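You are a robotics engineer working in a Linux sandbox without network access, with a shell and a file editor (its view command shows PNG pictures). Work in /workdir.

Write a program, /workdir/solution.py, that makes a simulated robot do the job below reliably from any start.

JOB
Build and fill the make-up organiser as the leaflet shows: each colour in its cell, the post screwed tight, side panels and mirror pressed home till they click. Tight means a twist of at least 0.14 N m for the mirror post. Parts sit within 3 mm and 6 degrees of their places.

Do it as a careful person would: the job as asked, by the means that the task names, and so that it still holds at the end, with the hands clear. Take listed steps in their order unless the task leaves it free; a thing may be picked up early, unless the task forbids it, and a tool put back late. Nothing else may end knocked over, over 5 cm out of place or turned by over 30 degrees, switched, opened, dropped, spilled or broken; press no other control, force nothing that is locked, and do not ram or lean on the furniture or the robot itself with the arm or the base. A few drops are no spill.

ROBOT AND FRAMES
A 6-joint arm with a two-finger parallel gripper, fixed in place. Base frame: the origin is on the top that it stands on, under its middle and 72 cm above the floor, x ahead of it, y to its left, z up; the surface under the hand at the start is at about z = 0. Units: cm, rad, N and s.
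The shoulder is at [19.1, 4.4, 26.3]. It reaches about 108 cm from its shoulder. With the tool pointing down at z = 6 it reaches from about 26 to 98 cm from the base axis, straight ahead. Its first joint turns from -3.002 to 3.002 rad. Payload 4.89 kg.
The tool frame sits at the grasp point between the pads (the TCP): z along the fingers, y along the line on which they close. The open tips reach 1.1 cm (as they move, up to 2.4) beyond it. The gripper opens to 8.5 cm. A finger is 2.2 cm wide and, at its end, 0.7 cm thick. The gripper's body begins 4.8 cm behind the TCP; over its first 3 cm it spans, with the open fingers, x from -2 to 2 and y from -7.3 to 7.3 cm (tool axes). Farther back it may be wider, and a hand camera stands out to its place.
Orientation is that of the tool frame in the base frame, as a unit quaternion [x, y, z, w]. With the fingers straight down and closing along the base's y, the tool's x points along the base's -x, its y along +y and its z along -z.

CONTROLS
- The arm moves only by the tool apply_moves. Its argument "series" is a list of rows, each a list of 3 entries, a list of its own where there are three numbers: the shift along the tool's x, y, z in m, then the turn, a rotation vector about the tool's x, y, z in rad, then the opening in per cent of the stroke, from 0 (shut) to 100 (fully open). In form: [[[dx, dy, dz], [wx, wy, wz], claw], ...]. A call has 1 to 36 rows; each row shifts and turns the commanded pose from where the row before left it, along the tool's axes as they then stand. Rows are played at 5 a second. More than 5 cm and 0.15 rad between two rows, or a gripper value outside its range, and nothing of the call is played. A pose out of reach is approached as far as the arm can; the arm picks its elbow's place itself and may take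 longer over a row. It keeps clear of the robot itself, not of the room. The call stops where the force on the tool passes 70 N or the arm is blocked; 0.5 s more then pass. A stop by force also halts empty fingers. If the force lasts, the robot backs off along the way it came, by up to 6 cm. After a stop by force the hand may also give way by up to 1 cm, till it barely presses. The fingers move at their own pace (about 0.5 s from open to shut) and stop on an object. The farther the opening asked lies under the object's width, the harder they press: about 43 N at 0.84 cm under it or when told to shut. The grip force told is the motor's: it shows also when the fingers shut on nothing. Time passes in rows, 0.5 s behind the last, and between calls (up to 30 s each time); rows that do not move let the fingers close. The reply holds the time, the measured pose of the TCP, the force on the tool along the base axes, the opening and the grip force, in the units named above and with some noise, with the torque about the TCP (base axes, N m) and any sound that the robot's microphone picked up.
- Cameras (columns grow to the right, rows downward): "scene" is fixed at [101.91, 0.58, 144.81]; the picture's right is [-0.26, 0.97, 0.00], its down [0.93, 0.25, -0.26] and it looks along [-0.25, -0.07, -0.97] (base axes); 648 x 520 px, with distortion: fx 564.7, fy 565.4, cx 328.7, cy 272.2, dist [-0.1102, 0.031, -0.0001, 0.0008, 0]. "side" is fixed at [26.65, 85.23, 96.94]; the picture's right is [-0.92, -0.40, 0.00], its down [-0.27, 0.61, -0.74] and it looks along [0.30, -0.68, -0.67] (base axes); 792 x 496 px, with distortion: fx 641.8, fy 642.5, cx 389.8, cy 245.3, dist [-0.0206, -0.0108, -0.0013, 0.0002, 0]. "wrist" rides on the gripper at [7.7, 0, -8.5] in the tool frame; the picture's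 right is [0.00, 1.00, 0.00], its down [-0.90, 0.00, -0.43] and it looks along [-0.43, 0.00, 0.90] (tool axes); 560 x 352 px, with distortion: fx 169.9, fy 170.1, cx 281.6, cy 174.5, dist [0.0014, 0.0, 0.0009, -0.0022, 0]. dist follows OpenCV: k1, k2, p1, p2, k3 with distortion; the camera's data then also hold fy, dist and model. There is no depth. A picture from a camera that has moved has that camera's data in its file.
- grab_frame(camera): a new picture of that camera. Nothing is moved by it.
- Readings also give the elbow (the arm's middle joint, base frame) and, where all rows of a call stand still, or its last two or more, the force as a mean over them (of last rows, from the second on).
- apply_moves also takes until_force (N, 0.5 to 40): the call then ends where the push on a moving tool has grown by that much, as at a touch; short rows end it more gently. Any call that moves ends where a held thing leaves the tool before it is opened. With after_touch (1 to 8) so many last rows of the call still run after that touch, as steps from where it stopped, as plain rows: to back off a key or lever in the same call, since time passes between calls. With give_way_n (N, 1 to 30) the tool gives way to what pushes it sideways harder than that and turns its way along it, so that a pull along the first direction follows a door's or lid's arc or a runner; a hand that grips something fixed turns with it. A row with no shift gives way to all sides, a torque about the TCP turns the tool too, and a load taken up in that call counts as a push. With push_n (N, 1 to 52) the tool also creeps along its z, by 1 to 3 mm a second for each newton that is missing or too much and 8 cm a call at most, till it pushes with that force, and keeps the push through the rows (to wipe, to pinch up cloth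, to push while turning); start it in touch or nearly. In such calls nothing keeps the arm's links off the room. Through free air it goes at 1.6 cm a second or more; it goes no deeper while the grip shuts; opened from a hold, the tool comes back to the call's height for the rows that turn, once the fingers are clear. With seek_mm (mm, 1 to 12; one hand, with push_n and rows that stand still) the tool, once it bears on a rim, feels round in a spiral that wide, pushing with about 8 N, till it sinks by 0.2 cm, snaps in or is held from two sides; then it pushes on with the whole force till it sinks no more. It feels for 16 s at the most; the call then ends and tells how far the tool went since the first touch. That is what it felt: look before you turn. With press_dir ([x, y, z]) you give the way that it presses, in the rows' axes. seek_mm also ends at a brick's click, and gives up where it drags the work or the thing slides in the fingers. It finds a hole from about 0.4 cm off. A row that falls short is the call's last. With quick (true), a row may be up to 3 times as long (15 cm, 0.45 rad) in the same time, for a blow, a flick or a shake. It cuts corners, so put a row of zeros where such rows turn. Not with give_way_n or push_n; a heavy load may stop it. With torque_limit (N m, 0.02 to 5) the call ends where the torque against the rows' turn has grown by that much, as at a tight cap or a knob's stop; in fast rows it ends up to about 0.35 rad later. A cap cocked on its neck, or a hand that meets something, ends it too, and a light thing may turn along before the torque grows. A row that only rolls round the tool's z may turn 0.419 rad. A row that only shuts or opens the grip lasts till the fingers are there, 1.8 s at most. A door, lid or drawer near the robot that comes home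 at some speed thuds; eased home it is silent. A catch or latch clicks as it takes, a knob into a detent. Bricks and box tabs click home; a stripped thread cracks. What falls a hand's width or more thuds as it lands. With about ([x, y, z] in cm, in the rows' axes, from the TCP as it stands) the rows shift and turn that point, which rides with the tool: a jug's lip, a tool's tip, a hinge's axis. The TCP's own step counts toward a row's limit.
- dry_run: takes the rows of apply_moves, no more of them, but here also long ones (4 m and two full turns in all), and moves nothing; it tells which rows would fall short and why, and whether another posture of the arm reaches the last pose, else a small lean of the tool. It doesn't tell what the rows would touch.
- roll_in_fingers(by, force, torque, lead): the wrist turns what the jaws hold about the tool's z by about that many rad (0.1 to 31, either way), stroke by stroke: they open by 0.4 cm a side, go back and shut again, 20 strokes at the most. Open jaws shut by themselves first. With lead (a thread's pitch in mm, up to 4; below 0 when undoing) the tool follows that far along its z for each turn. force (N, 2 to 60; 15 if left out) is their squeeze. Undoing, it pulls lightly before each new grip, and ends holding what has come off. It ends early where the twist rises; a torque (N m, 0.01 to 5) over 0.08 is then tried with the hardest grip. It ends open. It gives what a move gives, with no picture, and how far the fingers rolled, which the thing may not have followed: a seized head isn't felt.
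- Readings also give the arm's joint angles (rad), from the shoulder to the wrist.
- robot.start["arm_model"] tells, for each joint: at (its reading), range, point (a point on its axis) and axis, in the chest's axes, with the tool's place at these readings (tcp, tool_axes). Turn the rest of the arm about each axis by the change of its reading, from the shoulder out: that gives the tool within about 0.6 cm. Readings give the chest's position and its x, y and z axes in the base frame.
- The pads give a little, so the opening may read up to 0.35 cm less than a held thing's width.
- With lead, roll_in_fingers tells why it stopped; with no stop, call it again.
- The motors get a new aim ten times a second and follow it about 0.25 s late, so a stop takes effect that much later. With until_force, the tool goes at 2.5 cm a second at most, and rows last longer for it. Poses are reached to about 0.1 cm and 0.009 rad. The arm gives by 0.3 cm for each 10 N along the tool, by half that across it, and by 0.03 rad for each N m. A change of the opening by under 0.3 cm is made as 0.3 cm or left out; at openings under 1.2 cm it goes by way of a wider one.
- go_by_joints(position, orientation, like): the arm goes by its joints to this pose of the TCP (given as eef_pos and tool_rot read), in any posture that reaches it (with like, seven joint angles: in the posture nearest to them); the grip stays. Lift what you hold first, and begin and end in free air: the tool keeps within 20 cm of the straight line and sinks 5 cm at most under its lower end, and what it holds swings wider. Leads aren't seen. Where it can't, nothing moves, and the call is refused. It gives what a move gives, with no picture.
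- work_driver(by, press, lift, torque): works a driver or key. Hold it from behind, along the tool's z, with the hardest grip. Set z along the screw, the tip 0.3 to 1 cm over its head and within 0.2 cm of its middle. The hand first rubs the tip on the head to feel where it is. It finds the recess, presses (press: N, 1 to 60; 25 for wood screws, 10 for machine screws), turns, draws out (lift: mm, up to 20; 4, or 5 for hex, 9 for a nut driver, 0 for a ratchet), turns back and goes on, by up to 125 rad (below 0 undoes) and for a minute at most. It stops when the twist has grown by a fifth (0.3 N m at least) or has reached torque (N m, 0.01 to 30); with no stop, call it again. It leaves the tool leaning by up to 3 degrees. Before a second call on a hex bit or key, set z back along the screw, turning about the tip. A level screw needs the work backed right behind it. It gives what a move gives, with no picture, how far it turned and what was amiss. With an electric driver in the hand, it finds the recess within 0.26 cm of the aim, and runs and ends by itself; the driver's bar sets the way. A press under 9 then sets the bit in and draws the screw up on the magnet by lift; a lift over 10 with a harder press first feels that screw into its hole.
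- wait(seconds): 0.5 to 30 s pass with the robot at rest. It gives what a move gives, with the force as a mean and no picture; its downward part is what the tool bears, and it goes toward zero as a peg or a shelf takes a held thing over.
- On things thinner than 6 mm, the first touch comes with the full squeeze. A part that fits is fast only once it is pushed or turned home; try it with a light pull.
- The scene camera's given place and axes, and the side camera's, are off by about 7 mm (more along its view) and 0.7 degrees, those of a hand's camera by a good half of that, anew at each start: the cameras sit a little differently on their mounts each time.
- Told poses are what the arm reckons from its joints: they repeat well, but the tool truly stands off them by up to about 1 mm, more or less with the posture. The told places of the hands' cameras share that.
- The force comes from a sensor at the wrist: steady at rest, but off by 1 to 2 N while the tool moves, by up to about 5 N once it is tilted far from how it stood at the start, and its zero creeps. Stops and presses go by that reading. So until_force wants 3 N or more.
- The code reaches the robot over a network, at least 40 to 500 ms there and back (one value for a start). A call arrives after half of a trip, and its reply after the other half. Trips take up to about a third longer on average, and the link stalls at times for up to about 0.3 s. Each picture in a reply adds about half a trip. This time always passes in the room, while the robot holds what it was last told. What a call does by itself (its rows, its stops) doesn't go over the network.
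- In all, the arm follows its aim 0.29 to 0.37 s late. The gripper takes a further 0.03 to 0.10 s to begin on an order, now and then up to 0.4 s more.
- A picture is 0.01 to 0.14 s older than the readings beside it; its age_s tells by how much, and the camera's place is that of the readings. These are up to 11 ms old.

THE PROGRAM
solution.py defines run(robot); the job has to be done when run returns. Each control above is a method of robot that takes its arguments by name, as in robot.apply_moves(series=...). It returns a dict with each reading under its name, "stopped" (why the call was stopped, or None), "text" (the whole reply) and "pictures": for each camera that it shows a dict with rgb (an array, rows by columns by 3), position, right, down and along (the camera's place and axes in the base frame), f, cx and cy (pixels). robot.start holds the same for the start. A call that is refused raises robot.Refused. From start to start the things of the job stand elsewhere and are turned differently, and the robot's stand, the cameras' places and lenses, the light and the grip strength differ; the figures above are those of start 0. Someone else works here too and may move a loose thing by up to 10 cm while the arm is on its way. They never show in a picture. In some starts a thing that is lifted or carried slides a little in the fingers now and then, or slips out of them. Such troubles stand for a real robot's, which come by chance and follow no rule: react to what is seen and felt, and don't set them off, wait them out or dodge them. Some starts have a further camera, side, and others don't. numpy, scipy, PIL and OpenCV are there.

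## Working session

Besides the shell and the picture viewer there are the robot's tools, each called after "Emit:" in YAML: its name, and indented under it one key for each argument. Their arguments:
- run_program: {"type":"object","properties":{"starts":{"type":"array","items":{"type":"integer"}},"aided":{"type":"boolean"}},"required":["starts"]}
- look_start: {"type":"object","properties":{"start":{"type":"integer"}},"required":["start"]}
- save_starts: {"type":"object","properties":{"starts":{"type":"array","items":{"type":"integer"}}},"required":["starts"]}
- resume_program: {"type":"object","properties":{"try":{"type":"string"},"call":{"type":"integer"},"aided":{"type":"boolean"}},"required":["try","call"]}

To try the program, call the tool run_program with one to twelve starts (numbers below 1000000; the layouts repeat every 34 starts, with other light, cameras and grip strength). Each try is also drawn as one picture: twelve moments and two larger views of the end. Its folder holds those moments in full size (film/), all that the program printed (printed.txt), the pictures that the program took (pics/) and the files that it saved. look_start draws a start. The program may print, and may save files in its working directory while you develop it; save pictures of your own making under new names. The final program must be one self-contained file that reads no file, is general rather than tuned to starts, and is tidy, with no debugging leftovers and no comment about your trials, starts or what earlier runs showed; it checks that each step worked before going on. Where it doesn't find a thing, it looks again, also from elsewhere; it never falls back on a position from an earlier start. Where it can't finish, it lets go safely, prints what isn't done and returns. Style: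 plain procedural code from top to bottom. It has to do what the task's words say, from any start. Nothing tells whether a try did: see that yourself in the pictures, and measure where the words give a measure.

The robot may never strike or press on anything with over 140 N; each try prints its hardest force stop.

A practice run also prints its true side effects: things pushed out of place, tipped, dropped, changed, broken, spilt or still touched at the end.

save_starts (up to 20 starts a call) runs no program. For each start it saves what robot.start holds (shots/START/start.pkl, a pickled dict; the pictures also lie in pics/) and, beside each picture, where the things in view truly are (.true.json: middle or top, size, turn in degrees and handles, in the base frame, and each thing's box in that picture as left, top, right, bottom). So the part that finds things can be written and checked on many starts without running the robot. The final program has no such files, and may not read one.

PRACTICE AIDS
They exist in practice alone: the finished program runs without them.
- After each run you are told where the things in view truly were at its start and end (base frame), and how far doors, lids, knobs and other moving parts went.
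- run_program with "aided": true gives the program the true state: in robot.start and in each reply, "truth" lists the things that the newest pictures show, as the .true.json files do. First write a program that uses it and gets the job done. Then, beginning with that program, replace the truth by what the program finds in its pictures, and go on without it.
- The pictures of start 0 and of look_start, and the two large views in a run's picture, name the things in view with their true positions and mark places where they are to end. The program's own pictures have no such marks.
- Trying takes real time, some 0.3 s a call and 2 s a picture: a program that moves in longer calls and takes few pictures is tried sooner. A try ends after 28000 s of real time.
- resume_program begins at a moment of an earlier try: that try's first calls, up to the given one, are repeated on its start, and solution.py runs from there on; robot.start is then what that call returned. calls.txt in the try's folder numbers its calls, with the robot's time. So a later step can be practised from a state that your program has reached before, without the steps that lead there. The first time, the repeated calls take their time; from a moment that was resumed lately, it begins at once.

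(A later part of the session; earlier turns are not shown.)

```bash
cd /workdir/dev; cat src/45_search.py src/75_watch.py
```

```text
# ---------------------------------------------------------------------------------------------
# Searching for a thing by its colours and edges

# A tint is log(red / green), log(blue / green) and the mean log brightness, less those of the base's wood.
# Each paint has a tint in light and one in shade, a scatter about them, and a range of brightness.
PAINTS = dict(
    wood=((0, 0), (0.13, -0.28), 0.04, -1.1, 0.4), board=((0.055, 0.015), (0.13, -0.12), 0.045, -1.1, 0.2),
    white=((-0.14, 0.3), (-0.02, 0.15), 0.07, -1, 1), sage=((-0.36, 0.18), (-0.13, 0.08), 0.07, -1.4, 0.3),
    purple=((0.08, 0.42), (0.13, 0.36), 0.09, -1.1, -0.2), rose=((0.05, 0.27), (0.26, 0.15), 0.06, -1.3, 0.4),
    brass=((0.07, -0.28), (0.28, -0.85), 0.1, -1.5, -0.2), red=((0.55, 0.2), (1.15, 0.3), 0.16, -1.6, -0.3),
    pink=((0.22, 0.42), (0.38, 0.32), 0.1, -0.8, 0.4), orange=((0.38, -0.22), (0.5, -0.75), 0.13, -1.2, 0),
    blue=((-0.1, 0.5), (-0.55, 0.95), 0.15, -1.4, 0), teal=((-0.55, 0.22), (-1.3, 0.25), 0.12, -1.3, 0),
    yellow=((0.02, -0.42), (0.06, -1.15), 0.13, -0.9, 0.3), glass=None)
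FOUND, SURE, CERTAIN = 0.17, 0.3, 0.55       # merits of a fit: worth a closer look, good to act on, beyond doubt
LEVEL = (1, 1, 0.002, 0.001, 0.001, 0.1)      # the slack of a thing that only slides and turns on the level
WAYS = unit(np.vstack([spin(np.arange(8) * np.pi / 8)[:, :3, 0], spin(np.arange(8) * np.pi / 4)[:, :3, 0] + Z, Z]))


def likeness(job, view, pixels, paint):
    """How much the pixels look like the paint (0 to 1)."""
    if paint == 'glass':
        return 1 - likeness(job, view, pixels, 'brass')
    wood, doubt = job.balances[view.camera]
    light, shade, scatter, darkest, brightest = (np.array(value) for value in PAINTS[paint])
    tints = at_pixels(view.tints, pixels) - wood
    hue, way = tints[..., :2] - light, shade - light
    hue -= np.clip(hue @ way / (way @ way), 0, 1)[..., None] * way
    excess = tints[..., 2] - np.clip(tints[..., 2], darkest, brightest)
    scatter = scatter + doubt + 0.1 * at_pixels(view.glare, pixels)
    return 1 / (1 + ((hue ** 2).sum(-1) / scatter ** 2 + (excess / 0.2) ** 2) ** 2)


def seen_skin(view, thing, pose, others):
    """The points of the thing's skin that the view shows, in its own frame, and their paints."""
    points, normals = apply(pose, thing.points), thing.normals @ pose[:3, :3].T
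    seen = (unit(view.pose[:3, 3] - points) * normals).sum(1) > 0.25
    seen[seen] = in_sight(view, points[seen], [(thing, pose)] + others)
    return thing.points[seen], thing.paints[seen]


def balance(job, views):
    """Takes the base's wood as the measure of a camera's colours."""
    base, tints = job.base, []
    for view in views:
        points, paints = seen_skin(view, base, base.pose, standing(job, base))
        pixels = project(view, apply(base.pose, points[paints == 'wood']))
        tints.append(at_pixels(view.tints, pixels[at_pixels(view.glare, pixels) < 0.9]))
    tints = np.concatenate(tints)
    job.balances[views[0].camera] = np.median(tints[tints[:, 2] > np.quantile(tints[:, 2], 0.25)], axis=0), 0


def thinned(points, most):
    return points[np.linspace(0, len(points) - 1, min(most, len(points))).astype(int)]


def agreement(job, views, skins, poses, most=200):
    """The share of the skin in each view that shows its paint, for a pose or a stack of them."""
    logs = weights = 0
    for paint in set(np.concatenate([paints for _, paints in skins])):
        total = count = 0
        for view, (points, paints) in zip(views, skins):
            own = points[paints == paint]
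            if len(own):
                total += len(own) * likeness(job, view, project(view, apply(poses, thinned(own, most))), paint).mean(-1)
                count += len(own)
        logs, weights = logs + np.log((total + 0.3) / (count + 2) + 0.02) * count ** 0.5, weights + count ** 0.5
    return np.exp(logs / weights) if weights else 0.0


def edge_map(view, blur):
    """Each pixel's edge as a complex number: its strength, at twice its angle."""
    blur = 0.7 * 1.5 ** round(max(0, np.log(blur / 0.7) / np.log(1.5)))
    if blur not in view.edges:
        shades = view.soft / (cv2.blur(view.soft.mean(2), (3, 3))[..., None] + 30)
        down, right = np.gradient(shades, axis=(0, 1))
        edges = -((right + 1j * down) ** 2).sum(2)
        edges *= np.clip((np.sqrt(np.abs(edges)) - 0.04) / 0.12, 0, 1) / (np.abs(edges) + 1e-9)
        edges = cv2.GaussianBlur(np.dstack([edges.real, edges.imag]), (0, 0), blur) @ [1, 1j] * max(1, 0.8 * blur)
        view.edges[blur] = (edges / np.maximum(np.abs(edges), 1)).astype(np.complex64)
    return view.edges[blur]


def clues(job, views, grid, step, paints):
    """For each point of the grid: how much the views show an edge along each of WAYS, and each paint."""
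    signs = np.zeros((len(WAYS) + len(paints),) + grid.shape[:3], np.float32)
    weights = np.full(grid.shape[:3], 0.3, np.float32)
    for view in views:
        scale = step * pixels_per_cm(view, grid.mean((0, 1, 2)))
        for level, points in enumerate(grid):
            pixels, weight = project(view, points), in_sight(view, points, []) * min(1, scale / 2.5)
            edges = (at_pixels(edge_map(view, 0.5 * scale), pixels).conj() * weight).astype(np.complex64)
            slopes = [*np.gradient(pixels, axis=(1, 0)), project(view, points + step * Z) - pixels]
            along = np.tensordot(WAYS, np.array(slopes) @ [1, 1j], 1).astype(np.complex64) + 1e-6
            signs[:len(WAYS), level] += (edges * along / along.conj()).real
            for k, paint in enumerate(paints, len(WAYS)):
                signs[k, level] += weight * likeness(job, view, pixels, paint)
            weights[level] += weight
    signs /= weights
    return np.maximum(signs, 0, out=signs)


def candidates(job, views, thing, centre, reach, count):
    """The likeliest poses in which the thing could rest within reach of the centre."""
    step = max(0.5, thing.radius / 14, reach / 50)
    rim, levels = int(thing.radius / step) + 1, int(np.ptp(thing.heights) / step) + 1
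    tall = max(np.ptp(apply(rest, thing.points)[:, 2]) for rest in thing.rests) + 0.6
    side = np.arange(-int(reach / step) - rim, int(reach / step) + rim + 1)
    z, y, x = np.meshgrid(np.arange(levels + int(tall / step) + 2), side, side, indexing='ij', copy=False)
    grid = np.stack([x, y, z], -1) * step + (*centre[:2], thing.heights[0])
    paints = [paint for paint in PAINTS if paint in thing.paints and paint != 'glass']
    filled = np.array([solid_gaps(points, standing(job, thing)) < 0.1 for points in grid])
    signs = clues(job, views, grid, step, paints)
    signs *= ~filled
    tops = cv2.dilate((grid[..., 2] * filled).max(0), np.ones((rim, rim)))
    allowed = (grid[:levels, ..., 2] < tops + 0.8) & (np.maximum(np.abs(x[0]), np.abs(y[0])) * step < reach)
    signs, strides = signs.ravel(), np.array([1, len(side), len(side) ** 2, z.size])
    first = rim * (1 + len(side))

    def mean_sign(points, channels):
        cells = np.column_stack([np.round(points / step).astype(int), channels]) @ strides + first
        total = np.zeros(allowed.size - 2 * first, np.float32)
        for cell in np.unique(cells):
            total += signs[cell:cell + len(total)]
        return total / len(np.unique(cells))

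    found = []
    for rest in thing.rests:
        sweep = 2 * np.pi / (len(thing.turns) if abs(rest[2, 2]) > 0.99 else 1)
        for turned in spin(np.arange(0, sweep, 1.2 * step / thing.radius)) @ rest:
            pose = turned @ frame(-thing.middle)
            pose = raised(pose, -apply(pose, thing.edges[0])[:, 2].min())
            points, ways = (thinned(some, 70) for some in thing.edges)
            score = 0.15 + mean_sign(apply(pose, points), np.abs(ways @ pose[:3, :3].T @ WAYS.T).argmax(1))
            for k, paint in enumerate(paints):
                points = thinned(thing.points[(thing.paints == paint) & (thing.normals @ pose[2, :3] > -0.3)], 24)
                if len(points):
                    score *= (0.1 + mean_sign(apply(pose, points), [len(WAYS) + k] * len(points))) ** (1 / len(paints))
            score = np.pad(score, first).reshape(allowed.shape) * allowed
            for _ in range(4):
                _, row, column = best = np.unravel_index(score.argmax(), score.shape)
                found.append((score[best], frame(grid[best]) @ pose))
                score[:, max(0, row - rim):row + rim, max(0, column - rim):column + rim] = 0
    poses = []
    for _, pose in sorted(found, key=lambda pair: -pair[0]):
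        near = [other for other in poses if norm(place_of(other - pose, thing.middle)) < 1.5 * thing.radius]
        if len(poses) < count and len(near) < 6:
            if all(np.any(misplacement(thing, pose, other) > (3 * step, 0.4)) for other in near):
                poses.append(pose)
    return poses


def misplacement(thing, pose, goal):
    """How far, and by what angle, a thing at this pose is from the goal, or from what looks the same."""
    angle = norm(twist(inv(goal @ thing.turns) @ pose)[:, 3:], axis=1).min()
    if len(thing.turns) > 2:
        angle = np.arccos(np.clip(pose[:3, 2] @ goal[:3, 2], -1, 1))
    return np.array([norm(place_of(pose, thing.middle) - place_of(goal, thing.middle)), angle])


def unclaimed(view, solids, centre, reach, hiding=()):
    """The view, blind along the edges that the solids within reach of the centre account for."""
    claimed = np.zeros(view.blocked.shape, np.uint8)
    solids = [solid for solid in solids if solid_gaps(centre[None], [solid], reach + 4) < reach + 4]
    for thing, pose in solids:
        column, row = np.round(seen_edges(view, thing, pose, solids + list(hiding))[1]).astype(int).T
        claimed[row, column] = 1
    size = 5 if pixels_per_cm(view, centre) > 8 else 3
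    claimed = cv2.dilate(claimed, cv2.getStructuringElement(cv2.MORPH_ELLIPSE, (size, size)))
    return Record(**dict(vars(view), blocked=view.blocked * (1 - claimed)))


def ground(point, solids):
    """The height of what lies under the point."""
    drops = [first_hit(thing.shapes, place_of(inv(pose), point), -pose[2:3, :3])[0] for thing, pose in solids]
    return point[2] - min(drops + [point[2]])


def slid(views, thing, pose, others, reaches=(0.5, 0.3, 0.15)):
    """Fits a thing by sliding and turning it on the level."""
    return fit(views, thing, pose, LEVEL, reaches, others, frame(place_of(pose, thing.middle)))


def rest_gap(thing, poses, others, most):
    """How far the thing floats over what is around it; negative as far as it is sunk into another."""
    points = apply(poses, thinned(thing.edges[0], most))
    return np.minimum(solid_gaps(points, others, 2), np.maximum(points[..., 2], 0)).min(-1)


def shaken(job, views, thing, pose, others, spreads):
    """Tries poses all about this one, by each spread in turn, and closes in on those that show and rest best."""
    for spread in spreads:
        pivot = frame(place_of(pose, thing.middle))
        edges = [[thinned(some, 70) for some in seen_edges(view, thing, pose, others)] for view in views]
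        skins = [seen_skin(view, thing, pose, others) for view in views]
        steps = job.dice.normal(size=(150, 6)) * spread / np.repeat([1, 0.8 * thing.radius], 3)
        for _ in range(3):
            trials = pivot @ frame(steps[:, :3], steps[:, 3:]) @ inv(pivot) @ pose
            score = np.ones(len(trials))
            for view, (points, _, normals) in zip(views, edges):
                signs = at_pixels(edge_map(view, 0.3 * spread * pixels_per_cm(view, pivot[:3, 3])),
                                  project(view, apply(trials, points)))
                score += np.maximum(-(signs.conj() * (normals @ [1, 1j]) ** 2).real, 0).sum(1)
            score *= np.sqrt(agreement(job, views, skins, trials, 25))
            score /= 1 + 0.3 * np.maximum(np.abs(rest_gap(thing, trials, others, 40)) - 0.15, 0)
            best = steps[np.argsort(score)[-15:]]
            steps = best.mean(0) + job.dice.normal(size=(150, 15)) @ (best - best.mean(0)) * 0.3
        pose = pivot @ frame(*np.split(best.mean(0), 2)) @ inv(pivot) @ pose
    return pose


def levelled(thing, pose, others):
    """The thing turned about its middle onto its nearest face or side, and set on what is under it."""
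    if len(thing.turns) > 2 and abs(pose[2, 2]) < 0.99:
        pose = pose @ spin(-np.arctan2(pose[2, 0], pose[2, 1]))
    up = pose[2, :3]
    axis = np.cross(np.round(up / np.abs(up).max() * 0.5001), up)
    pose = pose @ frame(thing.middle, unit(axis) * np.arcsin(min(norm(axis), 1))) @ frame(-thing.middle)
    return raised(pose, ground(place_of(pose, thing.middle), others) - apply(pose, thing.edges[0])[:, 2].min())


def settled(views, thing, pose, others):
    """Fits a thing closely from this pose on: level and on the ground if it nearly is."""
    pose, _ = fit(views, thing, pose, [1, 1, 1, 0.2, 0.2, 0.2], (0.2, 0.15, 0.15), others, pose @ frame(thing.middle))
    level = levelled(thing, pose, others)
    return slid(views, thing, level, others, (0.2, 0.15))[0] if np.all(misplacement(thing, pose, level) < (0.25, 0.08)) else pose


def merit(job, views, thing, pose, others):
    """How well the thing at this pose shows in the views (0 to 1); less if it is tilted, floats or is sunk in another."""
    worth = agreement(job, views, [seen_skin(view, thing, pose, others) for view in views], pose)
    worth = min(worth, 0.45 + 0.5 * worth) * (1 if pose[2, 2] > 0.99 else 0.85)
    worth /= 1 + 2 * max(abs(rest_gap(thing, pose, others, 400)) - 0.2, 0)
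    worth *= max(0, 1 - 2 * np.mean(solid_gaps(apply(pose, thing.points - 0.15 * thing.normals), others) < 0))
    if worth < FOUND:
        return worth / 2
    bare = [unclaimed(view, others, place_of(pose, thing.middle), thing.radius, [(thing, pose)]) for view in views]
    return worth * fit(bare, thing, pose, np.full(6, 1e-4), [0], others)[1]


def look_alikes(thing, pose):
    """The thing turned over or round on the spot."""
    turns = [2 * X] + ([] if len(thing.turns) > 1 else [2 * Y, 2 * Z] + [Z, -Z] * bool(thing.half[1] > thing.half[0]))
    centre = thing.points.mean(0)
    return pose @ frame(centre, QUARTER * np.array(turns)) @ frame(-centre)


def find(job, views, thing, centre, reach, likely=()):
    """Looks for the thing at the likely poses and, unless it is there beyond doubt, within reach of the centre.

    A pose that is turned or placed like a likely one is favoured. Returns whether the thing is found.
    """
    others, found = standing(job, thing) + in_hand(job), []

    def weigh(pose):
        worth = merit(job, views, thing, pose, others)
        length = sum(len(seen_edges(view, thing, pose, others)[0]) for view in views)
        favour = max([np.cumprod(misplacement(thing, pose, other)[::-1] < (0.1, 0.6)).sum() for other in likely] + [0])
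        found.append(Record(pose=pose, merit=worth, rank=worth * length ** 0.4 * 1.15 ** favour))

    def best(count):
        return sorted(found, key=lambda trial: -trial.rank)[:count]

    def refine(pose, spreads):
        weigh(settled(views, thing, shaken(job, views, thing, pose, others, spreads), others))

    flat = len(thing.rests) == 1
    for pose in likely:
        weigh(slid(views, thing, pose, others)[0])
        if not flat:
            refine(pose, (0.5, 0.25))
    if not found or best(1)[0].merit < CERTAIN:
        bare = [unclaimed(view, others, centre, 1.4 * reach) for view in views]
        for k, pose in enumerate(candidates(job, bare, thing, centre, reach, 10 if flat else 30)):
            if k > 2 and best(1)[0].merit > CERTAIN:
                break
            if flat:
                weigh(slid(views, thing, raised(pose, -pose[2, 3]), others, (1.5, 0.9, 0.6, 0.3, 0.15))[0])
            else:
                refine(pose, (0.8, 0.35))
    if flat:
        for shift in (1.1, 0.55, 0.5):
            for pose in best(1)[0].pose @ frame(shift * np.array([X, -X, Y, -Y])):
                weigh(slid(views, thing, pose, others, (0.3, 0.15, 0.15))[0])
    else:
        for trial in best(3):
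            refine(trial.pose, (0.5, 0.25))
        pose = best(1)[0].pose
        for other in [levelled(thing, pose, others), *look_alikes(thing, pose)]:
            refine(other, (0.5, 0.25))
    thing.merit = best(1)[0].merit
    if thing.merit > FOUND:
        thing.pose = best(1)[0].pose
    return thing.merit > FOUND


# ---------------------------------------------------------------------------------------------
# Keeping track

def at_home(job, part):
    off, angle = misplacement(part, part.pose, job.base.pose @ part.home)
    return off < (0.25 if part.fastening == 'slide' else 0.42) and angle < 0.1


def views_of(job, point, far):
    """Two pictures of the point, from different sides."""
    views, heading = [], heading_of(job.aim) + np.pi
    if job.held is None:
        job.opening = STROKE
    for turn, pitch in ((0, 0.25), (-np.sign(job.joints[5]) * QUARTER, -0.25)):
        travel(job, vantage(job, point, far, heading - turn, pitch))
        views.append(look(job))
    return views


def follow_base(job, views):
    """Finds the base anew, as it lies loose; what has been fitted goes with it. Returns whether it shows."""
    base, before = job.base, job.base.pose
    fitted = [(part, inv(before) @ part.pose) for part in job.parts if part.done]

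    def lay(pose):
        base.pose = pose
        for part, seat in fitted:
            part.pose = pose @ seat

    pose, share = slid(views, base, before, standing(job, base) + in_hand(job), (0.6, 0.3, 0.15, 0.15))
    if share < 0.4:
        for part, _ in fitted:
            part.pose = None
        find(job, views, base, before[:3, 3], 14, [before])
        lay(base.pose)
        pose, share = slid(views, base, base.pose, standing(job, base) + in_hand(job), (0.3, 0.15))
    lay(pose if share > 0.3 else before)
    return share > 0.3


def missing(job, views, part):
    """Whether the views show something else where the part should be."""
    skins = [seen_skin(view, part, part.pose, standing(job, part) + in_hand(job)) for view in views]
    return sum(len(points) for points, _ in skins) > 40 and agreement(job, views, skins, part.pose) < 0.2


def review(job, views, parts):
    """Follows up those of the parts that the views show not to be where they were."""
    for part in parts:
        if part.pose is not None and missing(job, views, part):
            before = part.pose
            if not spot(job, views, part, before[:3, 3], 12) or part.merit < SURE:
                part.pose = before
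            part.done = part.done and at_home(job, part)


def look_around(job, views, part, centre):
    """Brings the base, the boards and the loose parts near the centre up to date, before the part is looked for there."""
    if solid_gaps(centre[None], [(job.base, job.base.pose)], 10)[0] < 10:
        follow_base(job, views)
    for board in job.boards:
        if board.pose is not None and solid_gaps(centre[None], [(board, board.pose)], 6)[0] < 6:
            pose, share = slid(views, board, board.pose, standing(job, board), (0.3, 0.15))
            board.pose = pose if share > 0.5 else board.pose
    review(job, views, [other for other in job.parts if other is not part and not other.done
                        and other.pose is not None and norm(other.pose[:3, 3] - centre) < 16])


def locate(job, part):
    """Looks for the part where it was, then ever farther about, and lastly from close by."""
    sides = [part.board.side, 0, -part.board.side]
    places = [(place_of(job.layout, (30 * side, y, 0)), 30, 24) for side in sides for y in (-12, 6)]
    if part.pose is not None:
        last = place_of(part.pose, part.middle) * (1, 1, 0) + 2 * Z
        places = [(last, 17, 8), (last, 27, 20)] + places
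    for point, far, reach in places:
        views = views_of(job, point, far)
        look_around(job, views, part, point)
        if part.board.pose is None:
            find_board(job, views, part.board)
        spot(job, views, part, point, reach)
        if part.merit > FOUND and (far > 20 or not part.known):
            point = place_of(part.pose, part.middle)
            spot(job, views_of(job, point, 17), part, point, 6)
        if part.known:
            break
    return part.known


def lookouts(job, tool):
    """Two free poses to look from with open fingers: straight behind the tool pose, and beside that."""
    for back in range(6, 20, 2):
        tools = tool @ frame([(0, 0, -back), (0, 6, -back), (0, -6, -back)])
        gap = room(job, tools, hand_balls(STROKE), obstacles(job))[0]
        if gap[0] > 0.5 and gap[1:].max() > 0.5:
            return tools[0], tools[1 + gap[1:].argmax()]
    raise Setback('there is no place to look from')
```

```bash
cd /workdir/dev; cat src/50_plan.py src/55_grips.py src/70_choose.py
```

```text
# ---------------------------------------------------------------------------------------------
# Keeping clear

CRUISE = 17                                  # a height at which the empty hand passes over any loose part


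def standing(job, but=None):
    """(thing, pose) of everything that has been found and isn't in the hand."""
    return [(thing, thing.pose) for thing in job.things
            if thing.pose is not None and thing is not but and thing is not job.held]


def in_hand(job):
    return [(job.held, job.tool @ job.hold)] if job.held else []


def obstacles(job, but=None):
    return standing(job, but) + job.unseen


def solid_gaps(points, solids, margin=1.0):
    """How far points lie from the nearest solid, as far as that is within the margin."""
    least = np.full(points.shape[:-1], np.inf)
    low, high = points.reshape(-1, 3).min(0), points.reshape(-1, 3).max(0)
    for thing, pose in solids:
        middle, reach = place_of(pose, thing.middle), np.abs(pose[:3, :3]) @ (thing.half + np.max(margin))
        if np.any((middle - reach > high) | (middle + reach < low)):
            continue
        local = apply(inv(pose), points)
        near = (np.abs(local - thing.middle) - thing.half).max(-1) < margin
        least[near] = np.minimum(least[near], distance(thing.shapes, local[near]))
    return least


def gaps(balls, solids):
    """How near each set of balls comes to the table or to one of the solids, up to 2 cm."""
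    centres, radii = balls[..., :3], balls[..., 3]
    return (np.minimum(solid_gaps(centres, solids, radii + 2), centres[..., 2]) - radii).min(-1, initial=2)


def room(job, tools, balls, solids):
    """The gap left by the hand and the arm at each tool pose (below 0 if out of reach), and the joint angles."""
    gap, joints = gaps(placed(balls, tools), solids), np.zeros((len(tools), 6))
    free = gap > 0
    if free.any():
        joints[free], reached = solve_joints(job.arm, tools[free])
        arm_gap = gaps(arm_balls(job.arm, joints[free]), solids) - 0.5
        gap[free] = np.where(reached, np.minimum(gap[free], arm_gap), -1)
    return gap, joints


def moving_balls(job):
    balls = hand_balls(max(job.width, job.opening))
    if job.held is None:
        return balls
    return np.vstack([balls, np.insert(apply(job.hold, job.held.points[::2]), 3, 0.8, axis=1)])


def hoisted(job, pose, height):
    """The joint angles that bring the pose up to this height, drawn in as far as the reach asks."""
    inward = unit((job.arm.points[0] - pose[:3, 3]) * (1, 1, 0))
    poses = frame(np.outer(np.arange(0, 16, 0.5), inward)) @ raised(pose, max(0, height - pose[2, 3]))
    joints, reached = solve_joints(job.arm, poses)
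    return joints[reached.argmax()]


def cells(points):
    return tuple(np.moveaxis(np.clip(2 * points[..., :2] + 250, 0, 499).astype(int), -1, 0))


def low_ways(job, goal):
    """Rows of tool poses to the goal that hug the ground and bend round what is tall.

    The first are those from which the held part, if it slips, falls least far and farthest from the table's edge.
    """
    tops = np.zeros((500, 500))
    for thing, pose in obstacles(job):
        points = apply(pose, thing.points)
        np.maximum.at(tops, cells(points), points[:, 2])
    tops = cv2.dilate(tops, cv2.getStructuringElement(cv2.MORPH_ELLIPSE, (7, 7)))
    balls, way = moving_balls(job), (goal - job.aim)[:3, 3] * (1, 1, 0)
    ends = solve_joints(job.arm, np.array([job.aim, goal]))[0]
    count = int(max(norm(way) / 2, np.abs(ends[1] - ends[0]).max() / 0.12)) + 3
    straight = posture(job.arm, np.linspace(*ends, count))[0]
    straight[:, :3, 3] = np.linspace(job.aim[:3, 3], goal[:3, 3], count) * (1, 1, 0)
    along, ways = np.linspace(0, np.pi, count), []
    ramps = 2 * np.maximum(np.abs(np.subtract.outer(range(count), range(count))) - 1, 0)
    for bow in range(-10, 11, 2):
        for wave in range(-6, 7, 2):
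            path = frame(np.outer(bow * np.sin(along) + wave * np.sin(2 * along), unit(np.cross(Z, way)))) @ straight
            centres = apply(path, balls[:, :3])
            lifts = (tops[cells(centres)] + balls[:, 3] - centres[..., 2]).max(1) + 1.5
            lifts[[0, -1]] = np.maximum(lifts[[0, -1]], (job.aim[2, 3], goal[2, 3]))
            lifts = (lifts - ramps).max(1)
            outward = np.abs(place_of(inv(job.layout) @ path)[:, 1] + 2)
            length = norm(np.diff(path[:, :3, 3], axis=0), axis=1).sum()
            ways.append((np.mean(lifts + 0.5 * np.maximum(outward - 9, 0)) + 0.12 * length, raised(path, lifts)))
    return [path for _, path in sorted(ways, key=lambda pair: pair[0])]


def travel(job, goal):
    """Goes to the goal by a low way if a part is held; else up, across and down, no higher than it has to."""
    balls, solids = moving_balls(job), obstacles(job)
    for path in low_ways(job, goal)[:10] if job.held else ():
        gap, joints = room(job, path, balls, solids)
        if gap.min() > 0.2 and np.abs(np.diff(joints, axis=0)).max() < 0.5:
            legs = [line(one, other, 2.5) for one, other in zip([job.aim, *path], [*path, goal])]
            follow(job, [*np.concatenate(legs), goal])
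            return
    empty_and_far = job.held is None and norm((goal - job.aim)[:2, 3]) > 12
    for height in np.arange(max(min(job.aim[2, 3], goal[2, 3]), CRUISE * empty_and_far), 45, 2):
        ends = np.array([hoisted(job, pose, height) for pose in (job.aim, goal)])
        fine = posture(job.arm, np.linspace(*ends, 20))[0]
        steps = twist(inv(fine[:-1]) @ fine[1:])
        count = int(20 * max(norm(steps[:, :3], axis=1).max() / 4, norm(steps[:, 3:], axis=1).max() / 0.14)) + 1
        joints = np.linspace(*ends, 3 * count + 1)
        path = posture(job.arm, joints)[0]
        if min(gaps(placed(balls, path), solids).min(), gaps(arm_balls(job.arm, joints), solids).min()) > 1.5:
            break
    rise = line(job.aim, path[0], 3) if height > job.aim[2, 3] else path[:0]
    fall = line(path[-1], goal, 3) if height > goal[2, 3] else line(path[-4], goal, 4.5)
    across = path[3::3] if height > goal[2, 3] else path[3:-1:3]
    follow(job, [*rise, *across, *fall, goal])


def vantage(job, point, far, heading, pitch=0.0):
    """A free pose from which the hand's camera sees the point from this far, turned and pitched about as asked."""
    turns, pitches = (each.ravel() for each in np.meshgrid(np.arange(-6, 6) * np.pi / 6, np.arange(-4, 5) / 4))
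    tools = frame(point) @ spin(heading + turns) @ DOWN @ frame(turn=np.outer(pitches, Y))
    tools = tools @ frame((0.14 * far - 7.7, 0, 8.5 - far))
    free = room(job, tools, moving_balls(job), obstacles(job))[0] > 1
    if not free.any():
        if far > 60:
            raise Setback('there is no place to look from')
        return vantage(job, point, far + 5, heading, pitch)
    return tools[free][(0.4 * np.abs(turns) + np.abs(pitches - pitch))[free].argmin()]


def heading_of(pose):
    return np.arctan2(pose[1, 0], pose[0, 0])


# ---------------------------------------------------------------------------------------------
# The steps of the leaflet, and the ways of holding each part

CLOSING = dict(x=spin(QUARTER) @ DOWN, y=DOWN, z=frame(turn=QUARTER * X) @ DOWN)
UPRIGHT, ON_SIDE, ON_END, IN_SLOT, ON_POST = frame(turn=QUARTER * np.array([0 * X, -X, Y, Y, 0 * X]))
TAKING, LEAVING = 1.3, 0.8                   # how much wider than a part the fingers open to take it and to leave it


def grips(closing, width, points, depth, cost=0.0, pitches=range(24), flips=(0, np.pi), sides=(0,)):
    """Grips that close along an axis of the part and reach so deep past a point, pitched in steps of 15 degrees.

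    sides says where across the pads that point may lie.
    """
    hands = [frame(point) @ CLOSING[closing] @ frame(turn=pitch * np.pi / 12 * Y) @ spin(flip)
             @ frame((side, 0, depth - tip_length(width)))
             for point in points for pitch in pitches for flip in flips for side in sides]
    return Record(width=width, opening=min(width + TAKING, STROKE), cost=cost, hands=np.array(hands))


def corner_grips(closing, width, points, depth=0.1, cost=0.3):
    return grips(closing, width, points, depth, cost, sides=(-1, 1))


def round_grips(width, heights, depth, cost=0.0, **more):
    return grips('y', width, np.outer(heights, Z), depth, cost, flips=(0,), **more)


def end_grips(length):
    return grips('z', length, [length / 2 * Z], 0.3, 0.8, pitches=[0])


def rolled(grip, angles):
    """The grips turned about the part's z."""
    grip.hands = (spin(angles)[:, None] @ grip.hands).reshape(-1, 4, 4)
    return grip


def on_face(xs, zs):
    return [(x, 0, z) for x in xs for z in zs]


def new_part(name, shapes, turns, home, entry, leeway, board, fitting, moving, seats=(), fastening=None,
             stages=(UPRIGHT, ON_END), way=-Z, handover=(0, 0, 0)):
    """A part that enters its place along way, for so many cm, till the fingers leave it at home plus handover.

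    Stopping less than leeway short of that, it is surely in. fitting are the grips that will do for this;
    moving are further ones, which only serve to set it down in one of the rests that stages lists.
    """
    rests = [frame(turn=k * np.pi / 6 * X) for k in (range(7) if turns > 1 else range(-5, 7))]
    rests += [] if turns > 2 else [ON_END, inv(ON_END)][:3 - turns]
    for grip in moving:
        grip.opening = min(grip.width + LEAVING, STROKE)
    return new_thing(name, shapes, turns, rests, (-1, 7), home=home, entry=entry, leeway=leeway, board=board,
                     fitting=fitting, moving=moving, seats=seats, fastening=fastening, stages=stages, way=way,
                     handover=handover, known=False, done=False)


def leaflet_steps(left, right):
    """The parts in the order in which the leaflet has them fitted."""
    parts = [new_part(
        'long divider', LONG_SHAPES, 2, frame(TRAY), 2.2, 1.6, left,
        [grips('y', 0.4, [2.2 * Z], 0.8), grips('y', 0.4, [(3.8, 0, 2.2)], 0.8, 0.3)],
        [corner_grips('z', 3, on_face((0, 3.8, 5.2), [1.5])),
         corner_grips('y', 0.4, on_face((0, 3.8, 5.2), (0.4, 2.6)))],
        [LONG_SEAT], stages=(UPRIGHT, IN_SLOT))]
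    parts += [new_part(
        f'{name} short divider', SHORT_SHAPES, 2, frame(TRAY + x * X, QUARTER * Z), 3, 1.6, left,
        [grips('y', 0.4, [(1.9, 0, 2.2)], 0.8), grips('y', 0.4, [(1.9, 0, 2.6)], 0.5, 0.4)],
        [corner_grips('z', 3, on_face((1.2, 2.6, 3.4), [1.5])),
         corner_grips('y', 0.4, on_face((1.2, 3.4), (0.4, 2.6))),
         corner_grips('x', 7.8, on_face([0], (0.6, 2.4)), cost=0.8)],
        SHORT_SEATS, stages=(UPRIGHT, IN_SLOT)) for x, name in ((-1.9, 'left'), (1.9, 'right'))]
    parts += [new_part(
        f'{name} side panel', SIDE_SHAPES, 2, frame(STAND + (x, 0, -0.8), QUARTER * Z), 0.8, 0.45, right,
        [grips('y', 0.6, [4.4 * Z], 1)],
        [corner_grips('x', 5.8, on_face([0], (0.6, 2.4, 3.6, 4.3)), 0.15),
         corner_grips('y', 0.6, on_face((0, 2.4), (0.5, 2.4, 4.3))),
         corner_grips('z', 5.8, [(0.7, 0, 2.9)], 0.15), corner_grips('z', 4.8, [(2.4, 0, 2.4)], 0.15, 0.6),
         corner_grips('x', 2.4, [5.2 * Z], 0.15, 0.6)],
        SIDE_SEATS, 'click') for x, name in ((-3.2, 'left'), (3.2, 'right'))]
    parts.append(new_part(
        'top panel', TOP_SHAPES, 2, frame(STAND + (ROOF - FLOOR) * Z), 1, 0.6, right,
        [grips('y', 5.8, [0.4 * Z], 0.25), grips('y', 5.8, [(2, 0, 0.4)], 0.25, 0.3),
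         corner_grips('y', 5.8, on_face((0, 2.5), [0.4]), 0.2)],
        [corner_grips('y', 5.8, [(3.9, 0, 0.4)], 0.15), corner_grips('z', 0.8, [(3.9, -2.3, 0.4), (3.9, 2.3, 0.4)])]))
    parts.append(new_part(
        'drawer', DRAWER_SHAPES, 1, frame(STAND), 4.1, 0.6, right,
        [grips('x', 5.6, [(0, -1.7, 2.2)], 0.9)],
        [grips('x', 5.6, [(0, 0, 2.2), (0, 1.5, 2.2)], 0.7), grips('y', 5.6, on_face((-1.9, 1.9), [2.2]), 0.6),
         grips('z', 3.68, [(x, y, 1.84) for x in (-2, 2) for y in (-2, 2)], 0.5, 0.5)],
        fastening='slide', stages=(UPRIGHT, ON_SIDE), way=Y, handover=(0, -2.8, 0.14)))
    parts += [new_part(
        f'{colour} bottle', bottle_shapes(colour), 24, frame(TRAY + (x, y, 0)), 3, 1.6, left,
        [round_grips(1.5, [5.7], 1.1), round_grips(1.5, [6], 0.6, 0.2), round_grips(1.5, [4.9], 0.6, 0.3)],
        [round_grips(3.06, [1.9], 0.7, 0.3), round_grips(3.06, [0.8, 2.6], 0.3, 0.6),
         round_grips(1.5, [5, 6.5], 0.25, 0.6), end_grips(6.9)])
        for y, row in zip((1.9, -1.9), ROWS) for x, colour in zip((-3.8, 0, 3.8), row)]
    parts.append(new_part(
        'brush cup', CUP_SHAPES, 24, frame(RING), 0.6, 0.3, right,
        [round_grips(4.8, [5.8], 1.2), round_grips(4.8, [3.6], 0.9, 0.2)],
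        [round_grips(4.8, [1, 3.6, 6.4], 0.4, 0.5), end_grips(7.2)]))
    parts.append(new_part(
        'ring dish', DISH_SHAPES, 24, frame(STAND + (ROOF + 0.8 - FLOOR) * Z), 0.6, 0.3, right,
        [round_grips(4, [1.4], 0.6), round_grips(4, [1.4], 0.3, 0.3)],
        [round_grips(4, [0.5, 1.4], 0.2, 0.5), end_grips(2.6)]))
    parts.append(new_part(
        'mirror post', POST_SHAPES, 24, frame(STUD), 1.15, 0.75, right,
        [round_grips(2.4, [8.6], 0.9, pitches=[0])],
        [round_grips(2.4, [8.6], 0.5), round_grips(1.15, [5.5], 0.4), round_grips(1.15, [2.8, 4.2, 6.3], 0.25, 0.4),
         round_grips(2.15, [0.7], 0.3, 0.6)],
        [POST_SEAT], 'screw'))
    parts.append(new_part(
        'mirror', MIRROR_SHAPES, 1, frame(STUD + 9.5 * Z), 1.2, 0.75, right,
        [grips('y', 1, [9.2 * Z], 1)],
        [grips('y', 1, on_face((-2.7, 2.7), (3.9, 9.2)) + on_face((-3.8, 3.8), [6.55]), 0.6),
         grips('x', 1.6, [0.45 * Z, 0.75 * Z], 0.45), rolled(grips('x', 1.6, [0.4 * Z], 0.15, 0.5), (-0.26, 0, 0.26))],
        [MIRROR_SEAT], 'click', (UPRIGHT, ON_POST)))
    return parts


def new_job(robot):
    wood = np.array([0.19, -0.38, 5.1]), 0.1        # any pale wood, till the base has been seen
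    job = Record(robot=robot, arm=arm_model(robot.start), held=None, opening=STROKE, clicked=False, unseen=[],
                 dice=np.random.default_rng(0),
                 mounts=dict(wrist=np.eye(4), scene=np.eye(4)), balances=dict(wrist=wood, scene=wood),
                 base=new_thing('base', BASE_SHAPES), leaflet=new_thing('leaflet', LEAFLET_SHAPES),
                 boards=[new_thing('left board', LEFT_BOARD_SHAPES, side=-1),
                         new_thing('right board', RIGHT_BOARD_SHAPES, side=1)])
    job.parts = leaflet_steps(*job.boards)
    job.things = [new_thing('stand', ROBOT_STAND_SHAPES, pose=np.eye(4)), job.base, job.leaflet, *job.boards, *job.parts]
    read(job, robot.start)
    job.aim = job.tool
    return job


# ---------------------------------------------------------------------------------------------
# Choosing a grip

SPARE_PLACES = frame([(x, y, 0) for x in (-9, 0, 9) for y in (-12.5, 13)])      # on the mat, before and behind the base


def lean_costs(tools):
    """What it costs to hold the hand off the vertical, and to close the fingers off the level."""
    lean, slope = np.arccos(np.clip(-tools[..., 2, 2], -1, 1)), np.abs(tools[..., 2, 1])
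    return np.where((lean < 1.65) & (slope < 0.87), lean ** 2 + slope + 2 * slope ** 2, np.inf)


def tool_costs(job, tools, checks):
    """What it costs to be in each of the tool poses.

    Each check is a shift, a distance back along the fingers, an opening, and solids to keep clear of there.
    """
    costs = lean_costs(tools)
    for shift, back, opening, solids in checks:
        left = np.isfinite(costs)
        if left.any():
            balls = hand_balls(min(opening, STROKE))
            gap, joints = room(job, frame(shift) @ tools[left] @ frame(-back * Z), balls, solids)
            winding = 0.002 * np.abs(joints[:, 5] - job.joints[5]) + 0.1 * np.maximum(np.abs(joints[:, 5]) - 2.5, 0)
            costs[left] += np.where(gap > 0.08, 0.4 * np.maximum(0.5 - gap, 0) + winding, np.inf)
    return costs


def takes(job, part, kinds):
    """The ways of taking the part by these kinds of grip, each in the best of the part's like-looking poses."""
    poses, others, everything, ways = part.pose @ part.turns, obstacles(job, part), obstacles(job), []
    for grip in kinds:
        checks = [(0 * Z, back, grip.opening, everything) for back in (0, 1.5, 3.5, 7)]
        checks += [(lift * Z, 0, grip.width, others) for lift in (0, 3)]
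        for hand, costs in zip(grip.hands, tool_costs(job, poses @ grip.hands[:, None], checks)):
            if costs.min() < np.inf:
                ways.append(Record(cost=grip.cost + costs.min(), grip=grip, hand=hand, pose=poses[costs.argmin()]))
    return ways


def easiest_put(job, part, hand, width, goals, back):
    """The cost of bringing the part to one of the goals from so far back, and the best of them."""
    others = obstacles(job, part)
    costs = tool_costs(job, goals @ hand, [(back * share, 0, width, others) for share in (0, 0.5, 1)]
                       + [(0 * Z, far, width + LEAVING, others) for far in (0, 1.5, 3.5, 7)])
    return costs.min(), goals[costs.argmin()]


def choose(job, part, ways, goals, back):
    """The easiest of the ways of taking the part that also brings it to one of the goals, if there is any."""
    bounds = [way.cost + lean_costs(goals @ way.hand).min(initial=np.inf) for way in ways]
    best, least = None, np.inf
    for k in np.argsort(bounds)[:60]:
        if bounds[k] >= least - 0.05:
            break
        way = ways[k]
        putting, goal = easiest_put(job, part, way.hand, way.grip.width, goals, back)
        if way.cost + putting < least:
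            best, least = Record(**vars(way), goal=goal, final=False), way.cost + putting
    return best


def spare_poses(job, part, rest):
    """Free poses in which the part can be set down in this rest: on the mat, in a slot of the base or on the post."""
    if rest is IN_SLOT:
        poses = job.base.pose @ frame([STAND + (x, 0, -0.8) for x in (-3.2, 3.2)])[:, None] @ spin([QUARTER, -QUARTER])
    elif rest is ON_POST:
        return raised(job.base.pose @ part.home, 0.7) @ spin(np.arange(24) * np.pi / 12)
    else:
        poses = job.layout @ SPARE_PLACES[:, None] @ spin(np.arange(8) * np.pi / 4)
    rests = rest @ spin([0] if rest is UPRIGHT or len(part.turns) == 1 else [0, np.pi]) @ frame(-part.middle)
    rests = raised(rests, -apply(rests, part.edges[0])[..., 2].min(1))
    poses = (poses[:, :, None] @ rests).reshape(-1, 4, 4)
    gap = solid_gaps(apply(raised(poses, 0.1), part.points), obstacles(job, part), 2).min(1)
    return poses[gap > (0.03 if rest is IN_SLOT else 1.5)]


def first_step(job, part, stages):
    """How to take the part so as to bring it home, at once or by way of these rests; None if there is no way."""
    start, ways = part.pose, takes(job, part, part.fitting)
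    homes = job.base.pose @ frame(part.handover) @ part.home @ part.turns
    choice = choose(job, part, ways, homes, job.base.pose[:3, :3] @ (-part.way * (part.entry + 1)))
    if choice:
        choice.final = True
        return choice
    ways += takes(job, part, part.moving) if stages else []
    for k, rest in enumerate(stages):
        goals = spare_poses(job, part, rest)
        for _ in range(5):
            choice = choose(job, part, ways, goals, 2 * Z)
            if choice is None:
                break
            part.pose = choice.goal
            onward, part.pose = first_step(job, part, stages[:k]), start
            if onward:
                return choice
            goals = goals[[misplacement(part, goal, choice.goal)[1] > 0.1 or job.dice.random() < 0.3 for goal in goals]]
    return None


def plan(job, part):
    """How to take the part next. If that cannot be towards its home, it is moved, as it lies, to where there is room."""
    choice = first_step(job, part, part.stages)
    if choice is None:
        goals = spare_poses(job, part, frame(turn=twist(part.pose)[3:]))
        goals = goals[job.dice.random(len(goals)) < 0.3]
        choice = choose(job, part, takes(job, part, part.fitting + part.moving), goals, 2 * Z)
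    return choice
```

```bash
cd /workdir/dev; cat src/60_survey.py; cat ev.py trace.py drops.py only.py log.py; ls ../runs | tail -30
```

```text
# ---------------------------------------------------------------------------------------------
# Finding the kit

def find_base(job):
    """Finds the base in the fixed camera's picture, swinging the arm aside if it is in the way."""
    axis = frame(job.arm.points[0])
    start = raised(job.aim, max(0, 36 - job.aim[2, 3]))
    for swing in (0, 0.6, -0.6, 1.2):
        if swing:
            move(job, raised(job.aim, start[2, 3] - job.aim[2, 3]))
            travel(job, axis @ spin(swing * np.sign(-job.arm.at[0])) @ inv(axis) @ start)
        view = look(job, 'scene')
        if find(job, [view], job.base, 30 * X, 75) and job.base.merit > SURE:
            balance(job, [view])
            return view
    raise Setback('the base is nowhere to be seen')


def fit_mount(job, views, centre):
    """Fits the base and the hand camera's mount together, from one guess at the mount after another."""
    base, mount, fits = job.base, job.mounts['wrist'], []
    for guess in frame(job.dice.normal(size=(16, 3)) * (0.3, 0.3, 0.6)):
        mount[:] = guess
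        for view in views:
            view.pose = view.told @ mount
        find(job, views, base, centre, 4)
        pose, share = fit(views, base, raised(base.pose, -base.pose[2, 3]), LEVEL, (1, 0.7, 0.4, 0.3, 0.15, 0.15),
                          mount=mount)
        fits.append((share, pose, mount.copy()))
        if share > 0.8:
            break
    share, base.pose, mount[:] = max(fits, key=lambda trial: trial[0])
    for view in views:
        view.pose = view.told @ mount
    return share > 0.62


def calibrate(job):
    """Finds how both cameras sit on their mounts, from views of the base from all sides while it stays in place."""
    base = job.base
    find_base(job)
    job.layout = job.leaflet.pose = sighted = base.pose
    job.unseen, aside = [(new_thing('unseen', UNSEEN_SHAPES), job.layout)], job.aim
    for _ in range(4):
        before, views = sighted, []
        for turn, pitch in ((0, 0), (1, 0.5), (2, 0), (-1, -0.5)):
            travel(job, vantage(job, place_of(before, (-3, 0, FLOOR)), 19, heading_of(before) + turn * QUARTER, pitch))
            views.append(look(job))
        travel(job, aside)
        overview, sighted = find_base(job), base.pose
        if np.any(misplacement(base, sighted, before) > (0.4, 0.02)):
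            continue
        balance(job, views)
        if fit_mount(job, views, sighted[:3, 3]):
            balance(job, views)
            error = base.pose @ inv(sighted)
            job.layout = job.leaflet.pose = error @ job.layout
            overview.pose = error @ overview.told
            job.mounts['scene'] = inv(overview.told) @ overview.pose
            fit([overview], base, base.pose, np.full(6, 1e-5), (0.7, 0.4, 0.4), mount=job.mounts['scene'])
            return
    raise Setback('the base does not show clearly')


def find_board(job, views, board):
    """Finds a board beside the base, turned the same way as that."""
    beside = place_of(job.layout, 30 * board.side * X)
    if find(job, views, board, beside, 15) and board.pose[:3, 0] @ job.layout[:3, 0] < 0:
        find(job, views, board, beside, 15, [board.pose @ spin(np.pi)])


def spot(job, views, part, centre, reach):
    """Looks for the part. It counts as known if it shows clearly, or shows again where it was."""
    before = part.pose
    likely = [] if part.board.pose is None else [part.board.pose @ seat for seat in part.seats]
    likely += [job.base.pose @ part.home] + ([] if before is None else [before])
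    find(job, views, part, centre, reach, [pose for pose in likely if norm((pose[:3, 3] - centre)[:2]) < reach])
    again = before is not None and np.all(misplacement(part, part.pose, before) < (0.8, 0.15))
    part.known = part.merit > (FOUND if again else SURE)
    return part.known


def survey(job):
    """Finds the boards to either side of the base, and the parts on and around them."""
    views = {-1: [], 1: []}
    for side in (1, -1):
        for x, y in ((23, -13), (37, -4)):
            point = place_of(job.layout, (x * side, y, BOARD))
            travel(job, vantage(job, point, 27, heading_of(job.layout) + QUARTER))
            views[side].append(look(job))
        views[-side].append(look(job, 'scene'))
    job.unseen = []
    for board in job.boards:
        find_board(job, views[board.side], board)
        for part in sorted(job.parts, key=lambda part: not len(part.seats)):
            if part.board is board:
                spot(job, views[board.side], part, place_of(job.layout, 30 * board.side * X), 26)
from dbg import *
import core
class Run:
    def __init__(s,run,n):
        d=glob.glob('/workdir/runs/%03d_start%d'%(run,n))[0]; s.n=n
        s.start,s.log=pickle.load(open(d+'/log.pkl','rb')); s.states=pickle.load(open(d+'/states.pkl','rb'))
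        s.job=new_job(Record(start=s.start)); s.T={t.name:t for t in s.job.things}
    def view(s,call):
        job=s.job; r=[r for _,_,r in s.log[:call] if 'eef_pos' in r]; read(job,r[-1] if r else s.start); job.aim=job.tool
        c=s.log[call-1][1]['camera']; return new_view(job,c,s.log[call-1][2]['pictures'][c])
    def load(s,k):
        call,(fn,names,args,calls),poses,bal,mounts,held,hold,done,layout=s.states[k]; job=s.job
        for n,p in poses.items(): s.T[n].pose=p
        job.balances,job.mounts,job.held,job.hold,job.layout=dict(bal),mounts,held and s.T[held],hold,layout
        for p in job.parts: p.done=p.name in done
        V=[s.view(c) for c in calls]
        r=[r for _,_,r in s.log[:call] if 'eef_pos' in r]; read(job,r[-1] if r else s.start); job.aim=job.tool
        return job,V,(s.T[names[0]] if names else None),args
    def index(s,call,fn,name=''):
        return [k for k,x in enumerate(s.states) if x[0]==call and x[1][0]==fn and (not name or x[1][1][0].replace(' ','').startswith(name))][0]
    def after(s,k,name): return s.states[min(k+1,len(s.states)-1)][2][name]
def explain(job,V,p,q,s=3,size=400):
    o=standing(job,p)+in_hand(job); ims=[]
    for v in V:
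        b=unclaimed(v,o,place_of(q,p.middle),p.radius,[(p,q)])
        pts,px,nm=seen_edges(v,p,q,o); im=cv2.resize(np.clip(v.soft*1.15,0,255).astype(np.uint8),None,fx=s,fy=s,interpolation=cv2.INTER_CUBIC)
        if len(px):
            off,w=find_steps(v,px,nm,2); free=in_sight(b,apply(q,pts),[])
            for a,f,o_,w_ in zip((px+.5)*s-.5,free,off,w): cv2.circle(im,tuple(np.round(a).astype(int)),1,(0,80,255) if not f else (0,255,0) if abs(o_)<.75 and w_>.5 else (255,255,0) if abs(o_)<.75 and w_>.1 else (255,0,0),-1)
        c=np.clip((project(v,place_of(q,p.middle))*s).astype(int)-size//2,0,[im.shape[1]-size,im.shape[0]-size]); im=im[c[1]:c[1]+size,c[0]:c[0]+size]
        ims.append(label(im,'sh %.2f ag %.2f m %.2f'%(fit([b],p,q,np.full(6,1e-4),[0],o)[1],agreement(job,[v],[seen_skin(v,p,q,o)],q),merit(job,V,p,q,o))))
    return ims
if __name__=='__main__':
    ims=[]
    for a in sys.argv[1:]:
        if a[0]=='r': R=Run(*map(int,a[1:].split(':'))); continue
        call,name=a.split(':'); k=R.index(int(call),'find',name); job,V,p,args=R.load(k); ims+=explain(job,V,p,R.after(k,p.name))
    save('/tmp/a.png',grid(ims,4))
# ---- development trace
np.set_printoptions(suppress=True, linewidth=200, precision=2)
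_LINES, _STATES = [], []


def _note(job, *a):
    _LINES.append('%4d %5.0f ' % (len(job.robot.log), job.reply['time']) + ' '.join(str(x) for x in a))


def _state(job, what):
    _STATES.append((len(job.robot.log), what, {t.name: t.pose for t in job.things}, dict(job.balances), {k: v.copy() for k, v in job.mounts.items()},
                    job.held and job.held.name, getattr(job, 'hold', None), [p.name for p in job.parts if p.done], getattr(job, 'layout', None)))


def _wrap(name, after, state=False):
    inner = globals()[name]

    def outer(job, *a, **k):
        before = dict(base=job.base.pose, hold=getattr(job, 'hold', None), t=_time.process_time(),
                      pose=[getattr(x, 'pose', None) for x in a if hasattr(x, 'shapes')])
        if state:
            _state(job, (name, [x.name for x in a if hasattr(x, 'shapes')], [x for x in a if not hasattr(x, 'shapes') and not (isinstance(x, list) and x and hasattr(x[0], 'soft'))] if name == 'find' else None,
                         [v.call for x in a if isinstance(x, list) for v in x if hasattr(v, 'soft')]))
        try:
            out = inner(job, *a, **k)
        except Setback as e:
            if not hasattr(e, 'told'):
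                e.told = True
                _note(job, '!!', name, e)
                job.setbacks = getattr(job, 'setbacks', 0) + 1
                if job.setbacks > _MOST_SETBACKS:
                    raise _Abort('too many setbacks')
            raise
        after(job, out, before, *a, **k)
        return out
    globals()[name] = outer


def _found(job, out, b, views, thing, *a):
    old = b['pose'][0]
    _note(job, ' find', thing.name, '%.2f' % thing.merit, '' if old is None or not out else misplacement(thing, thing.pose, old),
          '' if thing.pose is None or job.base.pose is None else place_of(inv(job.base.pose) @ thing.pose), '' if thing.pose is None or thing.pose[2, 2] > .995 else 'up %.2f' % thing.pose[2, 2], '%.0fs' % (_time.process_time() - b['t']))


_MOST_SETBACKS = 12
_lean = lambda T: round(np.degrees(np.arccos(np.clip(-T[2, 2], -1, 1))))
_wrap('look', lambda job, out, b, *a: setattr(out, 'call', len(job.robot.log)))
_wrap('find', _found, True)
_wrap('feel', lambda job, out, b, goal, lim, *a: _note(job, ' feel', lim, 'short %.2f' % out, 'miss', (job.tool - job.aim)[:3, 3], 'F', force(job) - job.unloaded, 'snap' if job.clicked else ''))
_wrap('plan', lambda job, c, b, part: _note(job, ' plan NONE') if c is None else _note(job, ' plan %.2f' % c.cost, 'final' if c.final else 'STAGE', _lean(c.pose @ c.hand), _lean(c.goal @ c.hand), place_of(c.hand, tip_length(c.grip.width) * Z), '%.0fs' % (_time.process_time() - b['t'])), True)
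_wrap('take', lambda job, out, b, *a: _note(job, ' took', bool(out), job.width, job.reply['finger_force']))
_wrap('follow_base', lambda job, out, b, *a: _note(job, ' base', out, twist(inv(b['base']) @ job.base.pose)[[0, 1, 5]] * (1, 1, 10)), True)
_wrap('missing', lambda job, out, b, views, part: out and _note(job, ' MISSING', part.name))
_wrap('press_home', lambda job, out, b: _note(job, ' pressed', out, [r['contact_force'][2] for n, k, r in job.robot.log[-6:] if 'contact_force' in r]))
_wrap('screw_tight', lambda job, out, b, part: _note(job, ' screwed', place_of(inv(job.base.pose) @ job.tool @ job.hold), job.reply['stopped']))
_wrap('advance', lambda job, out, b, part: _note(job, '==', part.name, 'done' if part.done else 'on'))
_wrap('drag', lambda job, out, b, part: _note(job, ' dragged', '%.0fs' % (_time.process_time() - b['t'])))
for _name in ('locate', 'insert', 'check', 'set_down', 'push_shut', 'travel', 'clear_hand', 'calibrate'):
    _wrap(_name, lambda *a, **k: 0)
_run = run


def run(robot):
    robot = _Logged(robot)
    try:
        _run(robot)
    except _Abort as e:
        print('ABORT', e)
    finally:
        open('trace.txt', 'w').write('\n'.join(_LINES) + '\n')
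        _pickle.dump(_STATES, open('states.pkl', 'wb'))
        robot.save()
        print('calls', len(robot.log), 'cpu', round(_time.process_time()))
# ---- development: drop chosen parts on their first carry
_DROPS = None
_follow = follow
_FORCED = None


def follow(job, poses, **options):
    global _DROPS
    if _DROPS is None:
        seed = int(abs(hash(round(float(np.sum(job.robot.start['pictures']['scene']['rgb'][::7, ::7])))))) % 2 ** 31
        job.faults = np.random.default_rng(seed + _SALT)
        _DROPS = list(_FORCED or job.faults.choice([p.name for p in job.parts], _COUNT, replace=False, p=_WEIGHTS / _WEIGHTS.sum()))
        print('drops', [str(d) for d in _DROPS])
    if job.held and job.held.name in _DROPS and not options and norm((poses[-1] - job.aim)[:2, 3]) > 6:
        _DROPS.remove(job.held.name)
        k = int(job.faults.integers(1, min(len(poses) - 3, 32)))
        some = np.array(poses[:k + 3])
        steps = twist(inv(np.concatenate([job.aim[None], some[:-1]])) @ some)
        rows = [[(s[:3] / 100).tolist(), s[3:].tolist(), 0 if i < k else min(100, 100 * (job.grip.width + 1) / STROKE)] for i, s in enumerate(steps)]
        read(job, job.robot.apply_moves(series=rows))
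        job.aim = job.tool
        _note(job, 'DROP', job.held.name, place_of(inv(job.base.pose) @ job.tool @ job.hold))
        job.robot.apply_moves(series=[[[0, 0, 0], [0, 0, 0], 0]])
        return _follow(job, [job.aim])
    return _follow(job, poses, **options)


_SALT, _COUNT = 0, 3
_WEIGHTS = np.array([1.2, .7, .7, .7, .7, 1.2, 1.2, .5, .5, .5, .5, .5, .5, 1.2, 1.2, 1.5, 1.5])
_MOST_SETBACKS = 22
# ---- development: only some of the parts
_ONLY = ['long divider', 'left side panel', 'mirror post', 'mirror']
_FORCED = ['long divider', 'left side panel', 'mirror']
_install = install


def install(job, part):
    if part.name in _ONLY:
        try:
            _install(job, part)
        except Setback as e:
            print('GAVE UP', e)
            let_go(job)
        if part.name == _ONLY[-1]:
            raise Setback('enough')
import pickle as _pickle, time as _time


class _Abort(BaseException):
    pass


class _Logged:
    MOST_SIM, MOST_REAL = 2600, 9000

    def __init__(self, robot):
        self._robot, self.start, self.Refused, self.log = robot, robot.start, robot.Refused, []
        self.began, self.sim0 = _time.time(), robot.start['time']

    def __getattr__(self, name):
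        def call(**kw):
            r = getattr(self._robot, name)(**kw)
            self.log.append((name, kw, dict(r)))
            if (r.get('time') or 0) - self.sim0 > self.MOST_SIM or _time.time() - self.began > self.MOST_REAL:
                raise _Abort('time guard')
            return r
        return call

    def save(self):
        _pickle.dump((self.start, self.log), open('log.pkl', 'wb'))
014_start35
014_start41
014_start46
014_start50
014_start56
014_start60
014_start61
014_start66
014_start67
015_start9
016_start10
016_start11
016_start13
016_start14
016_start15
016_start18
016_start19
016_start2
016_start4
016_start5
016_start6
016_start8
017_start10
017_start15
017_start18
017_start19
017_start2
017_start4
017_start5
017_start6
```

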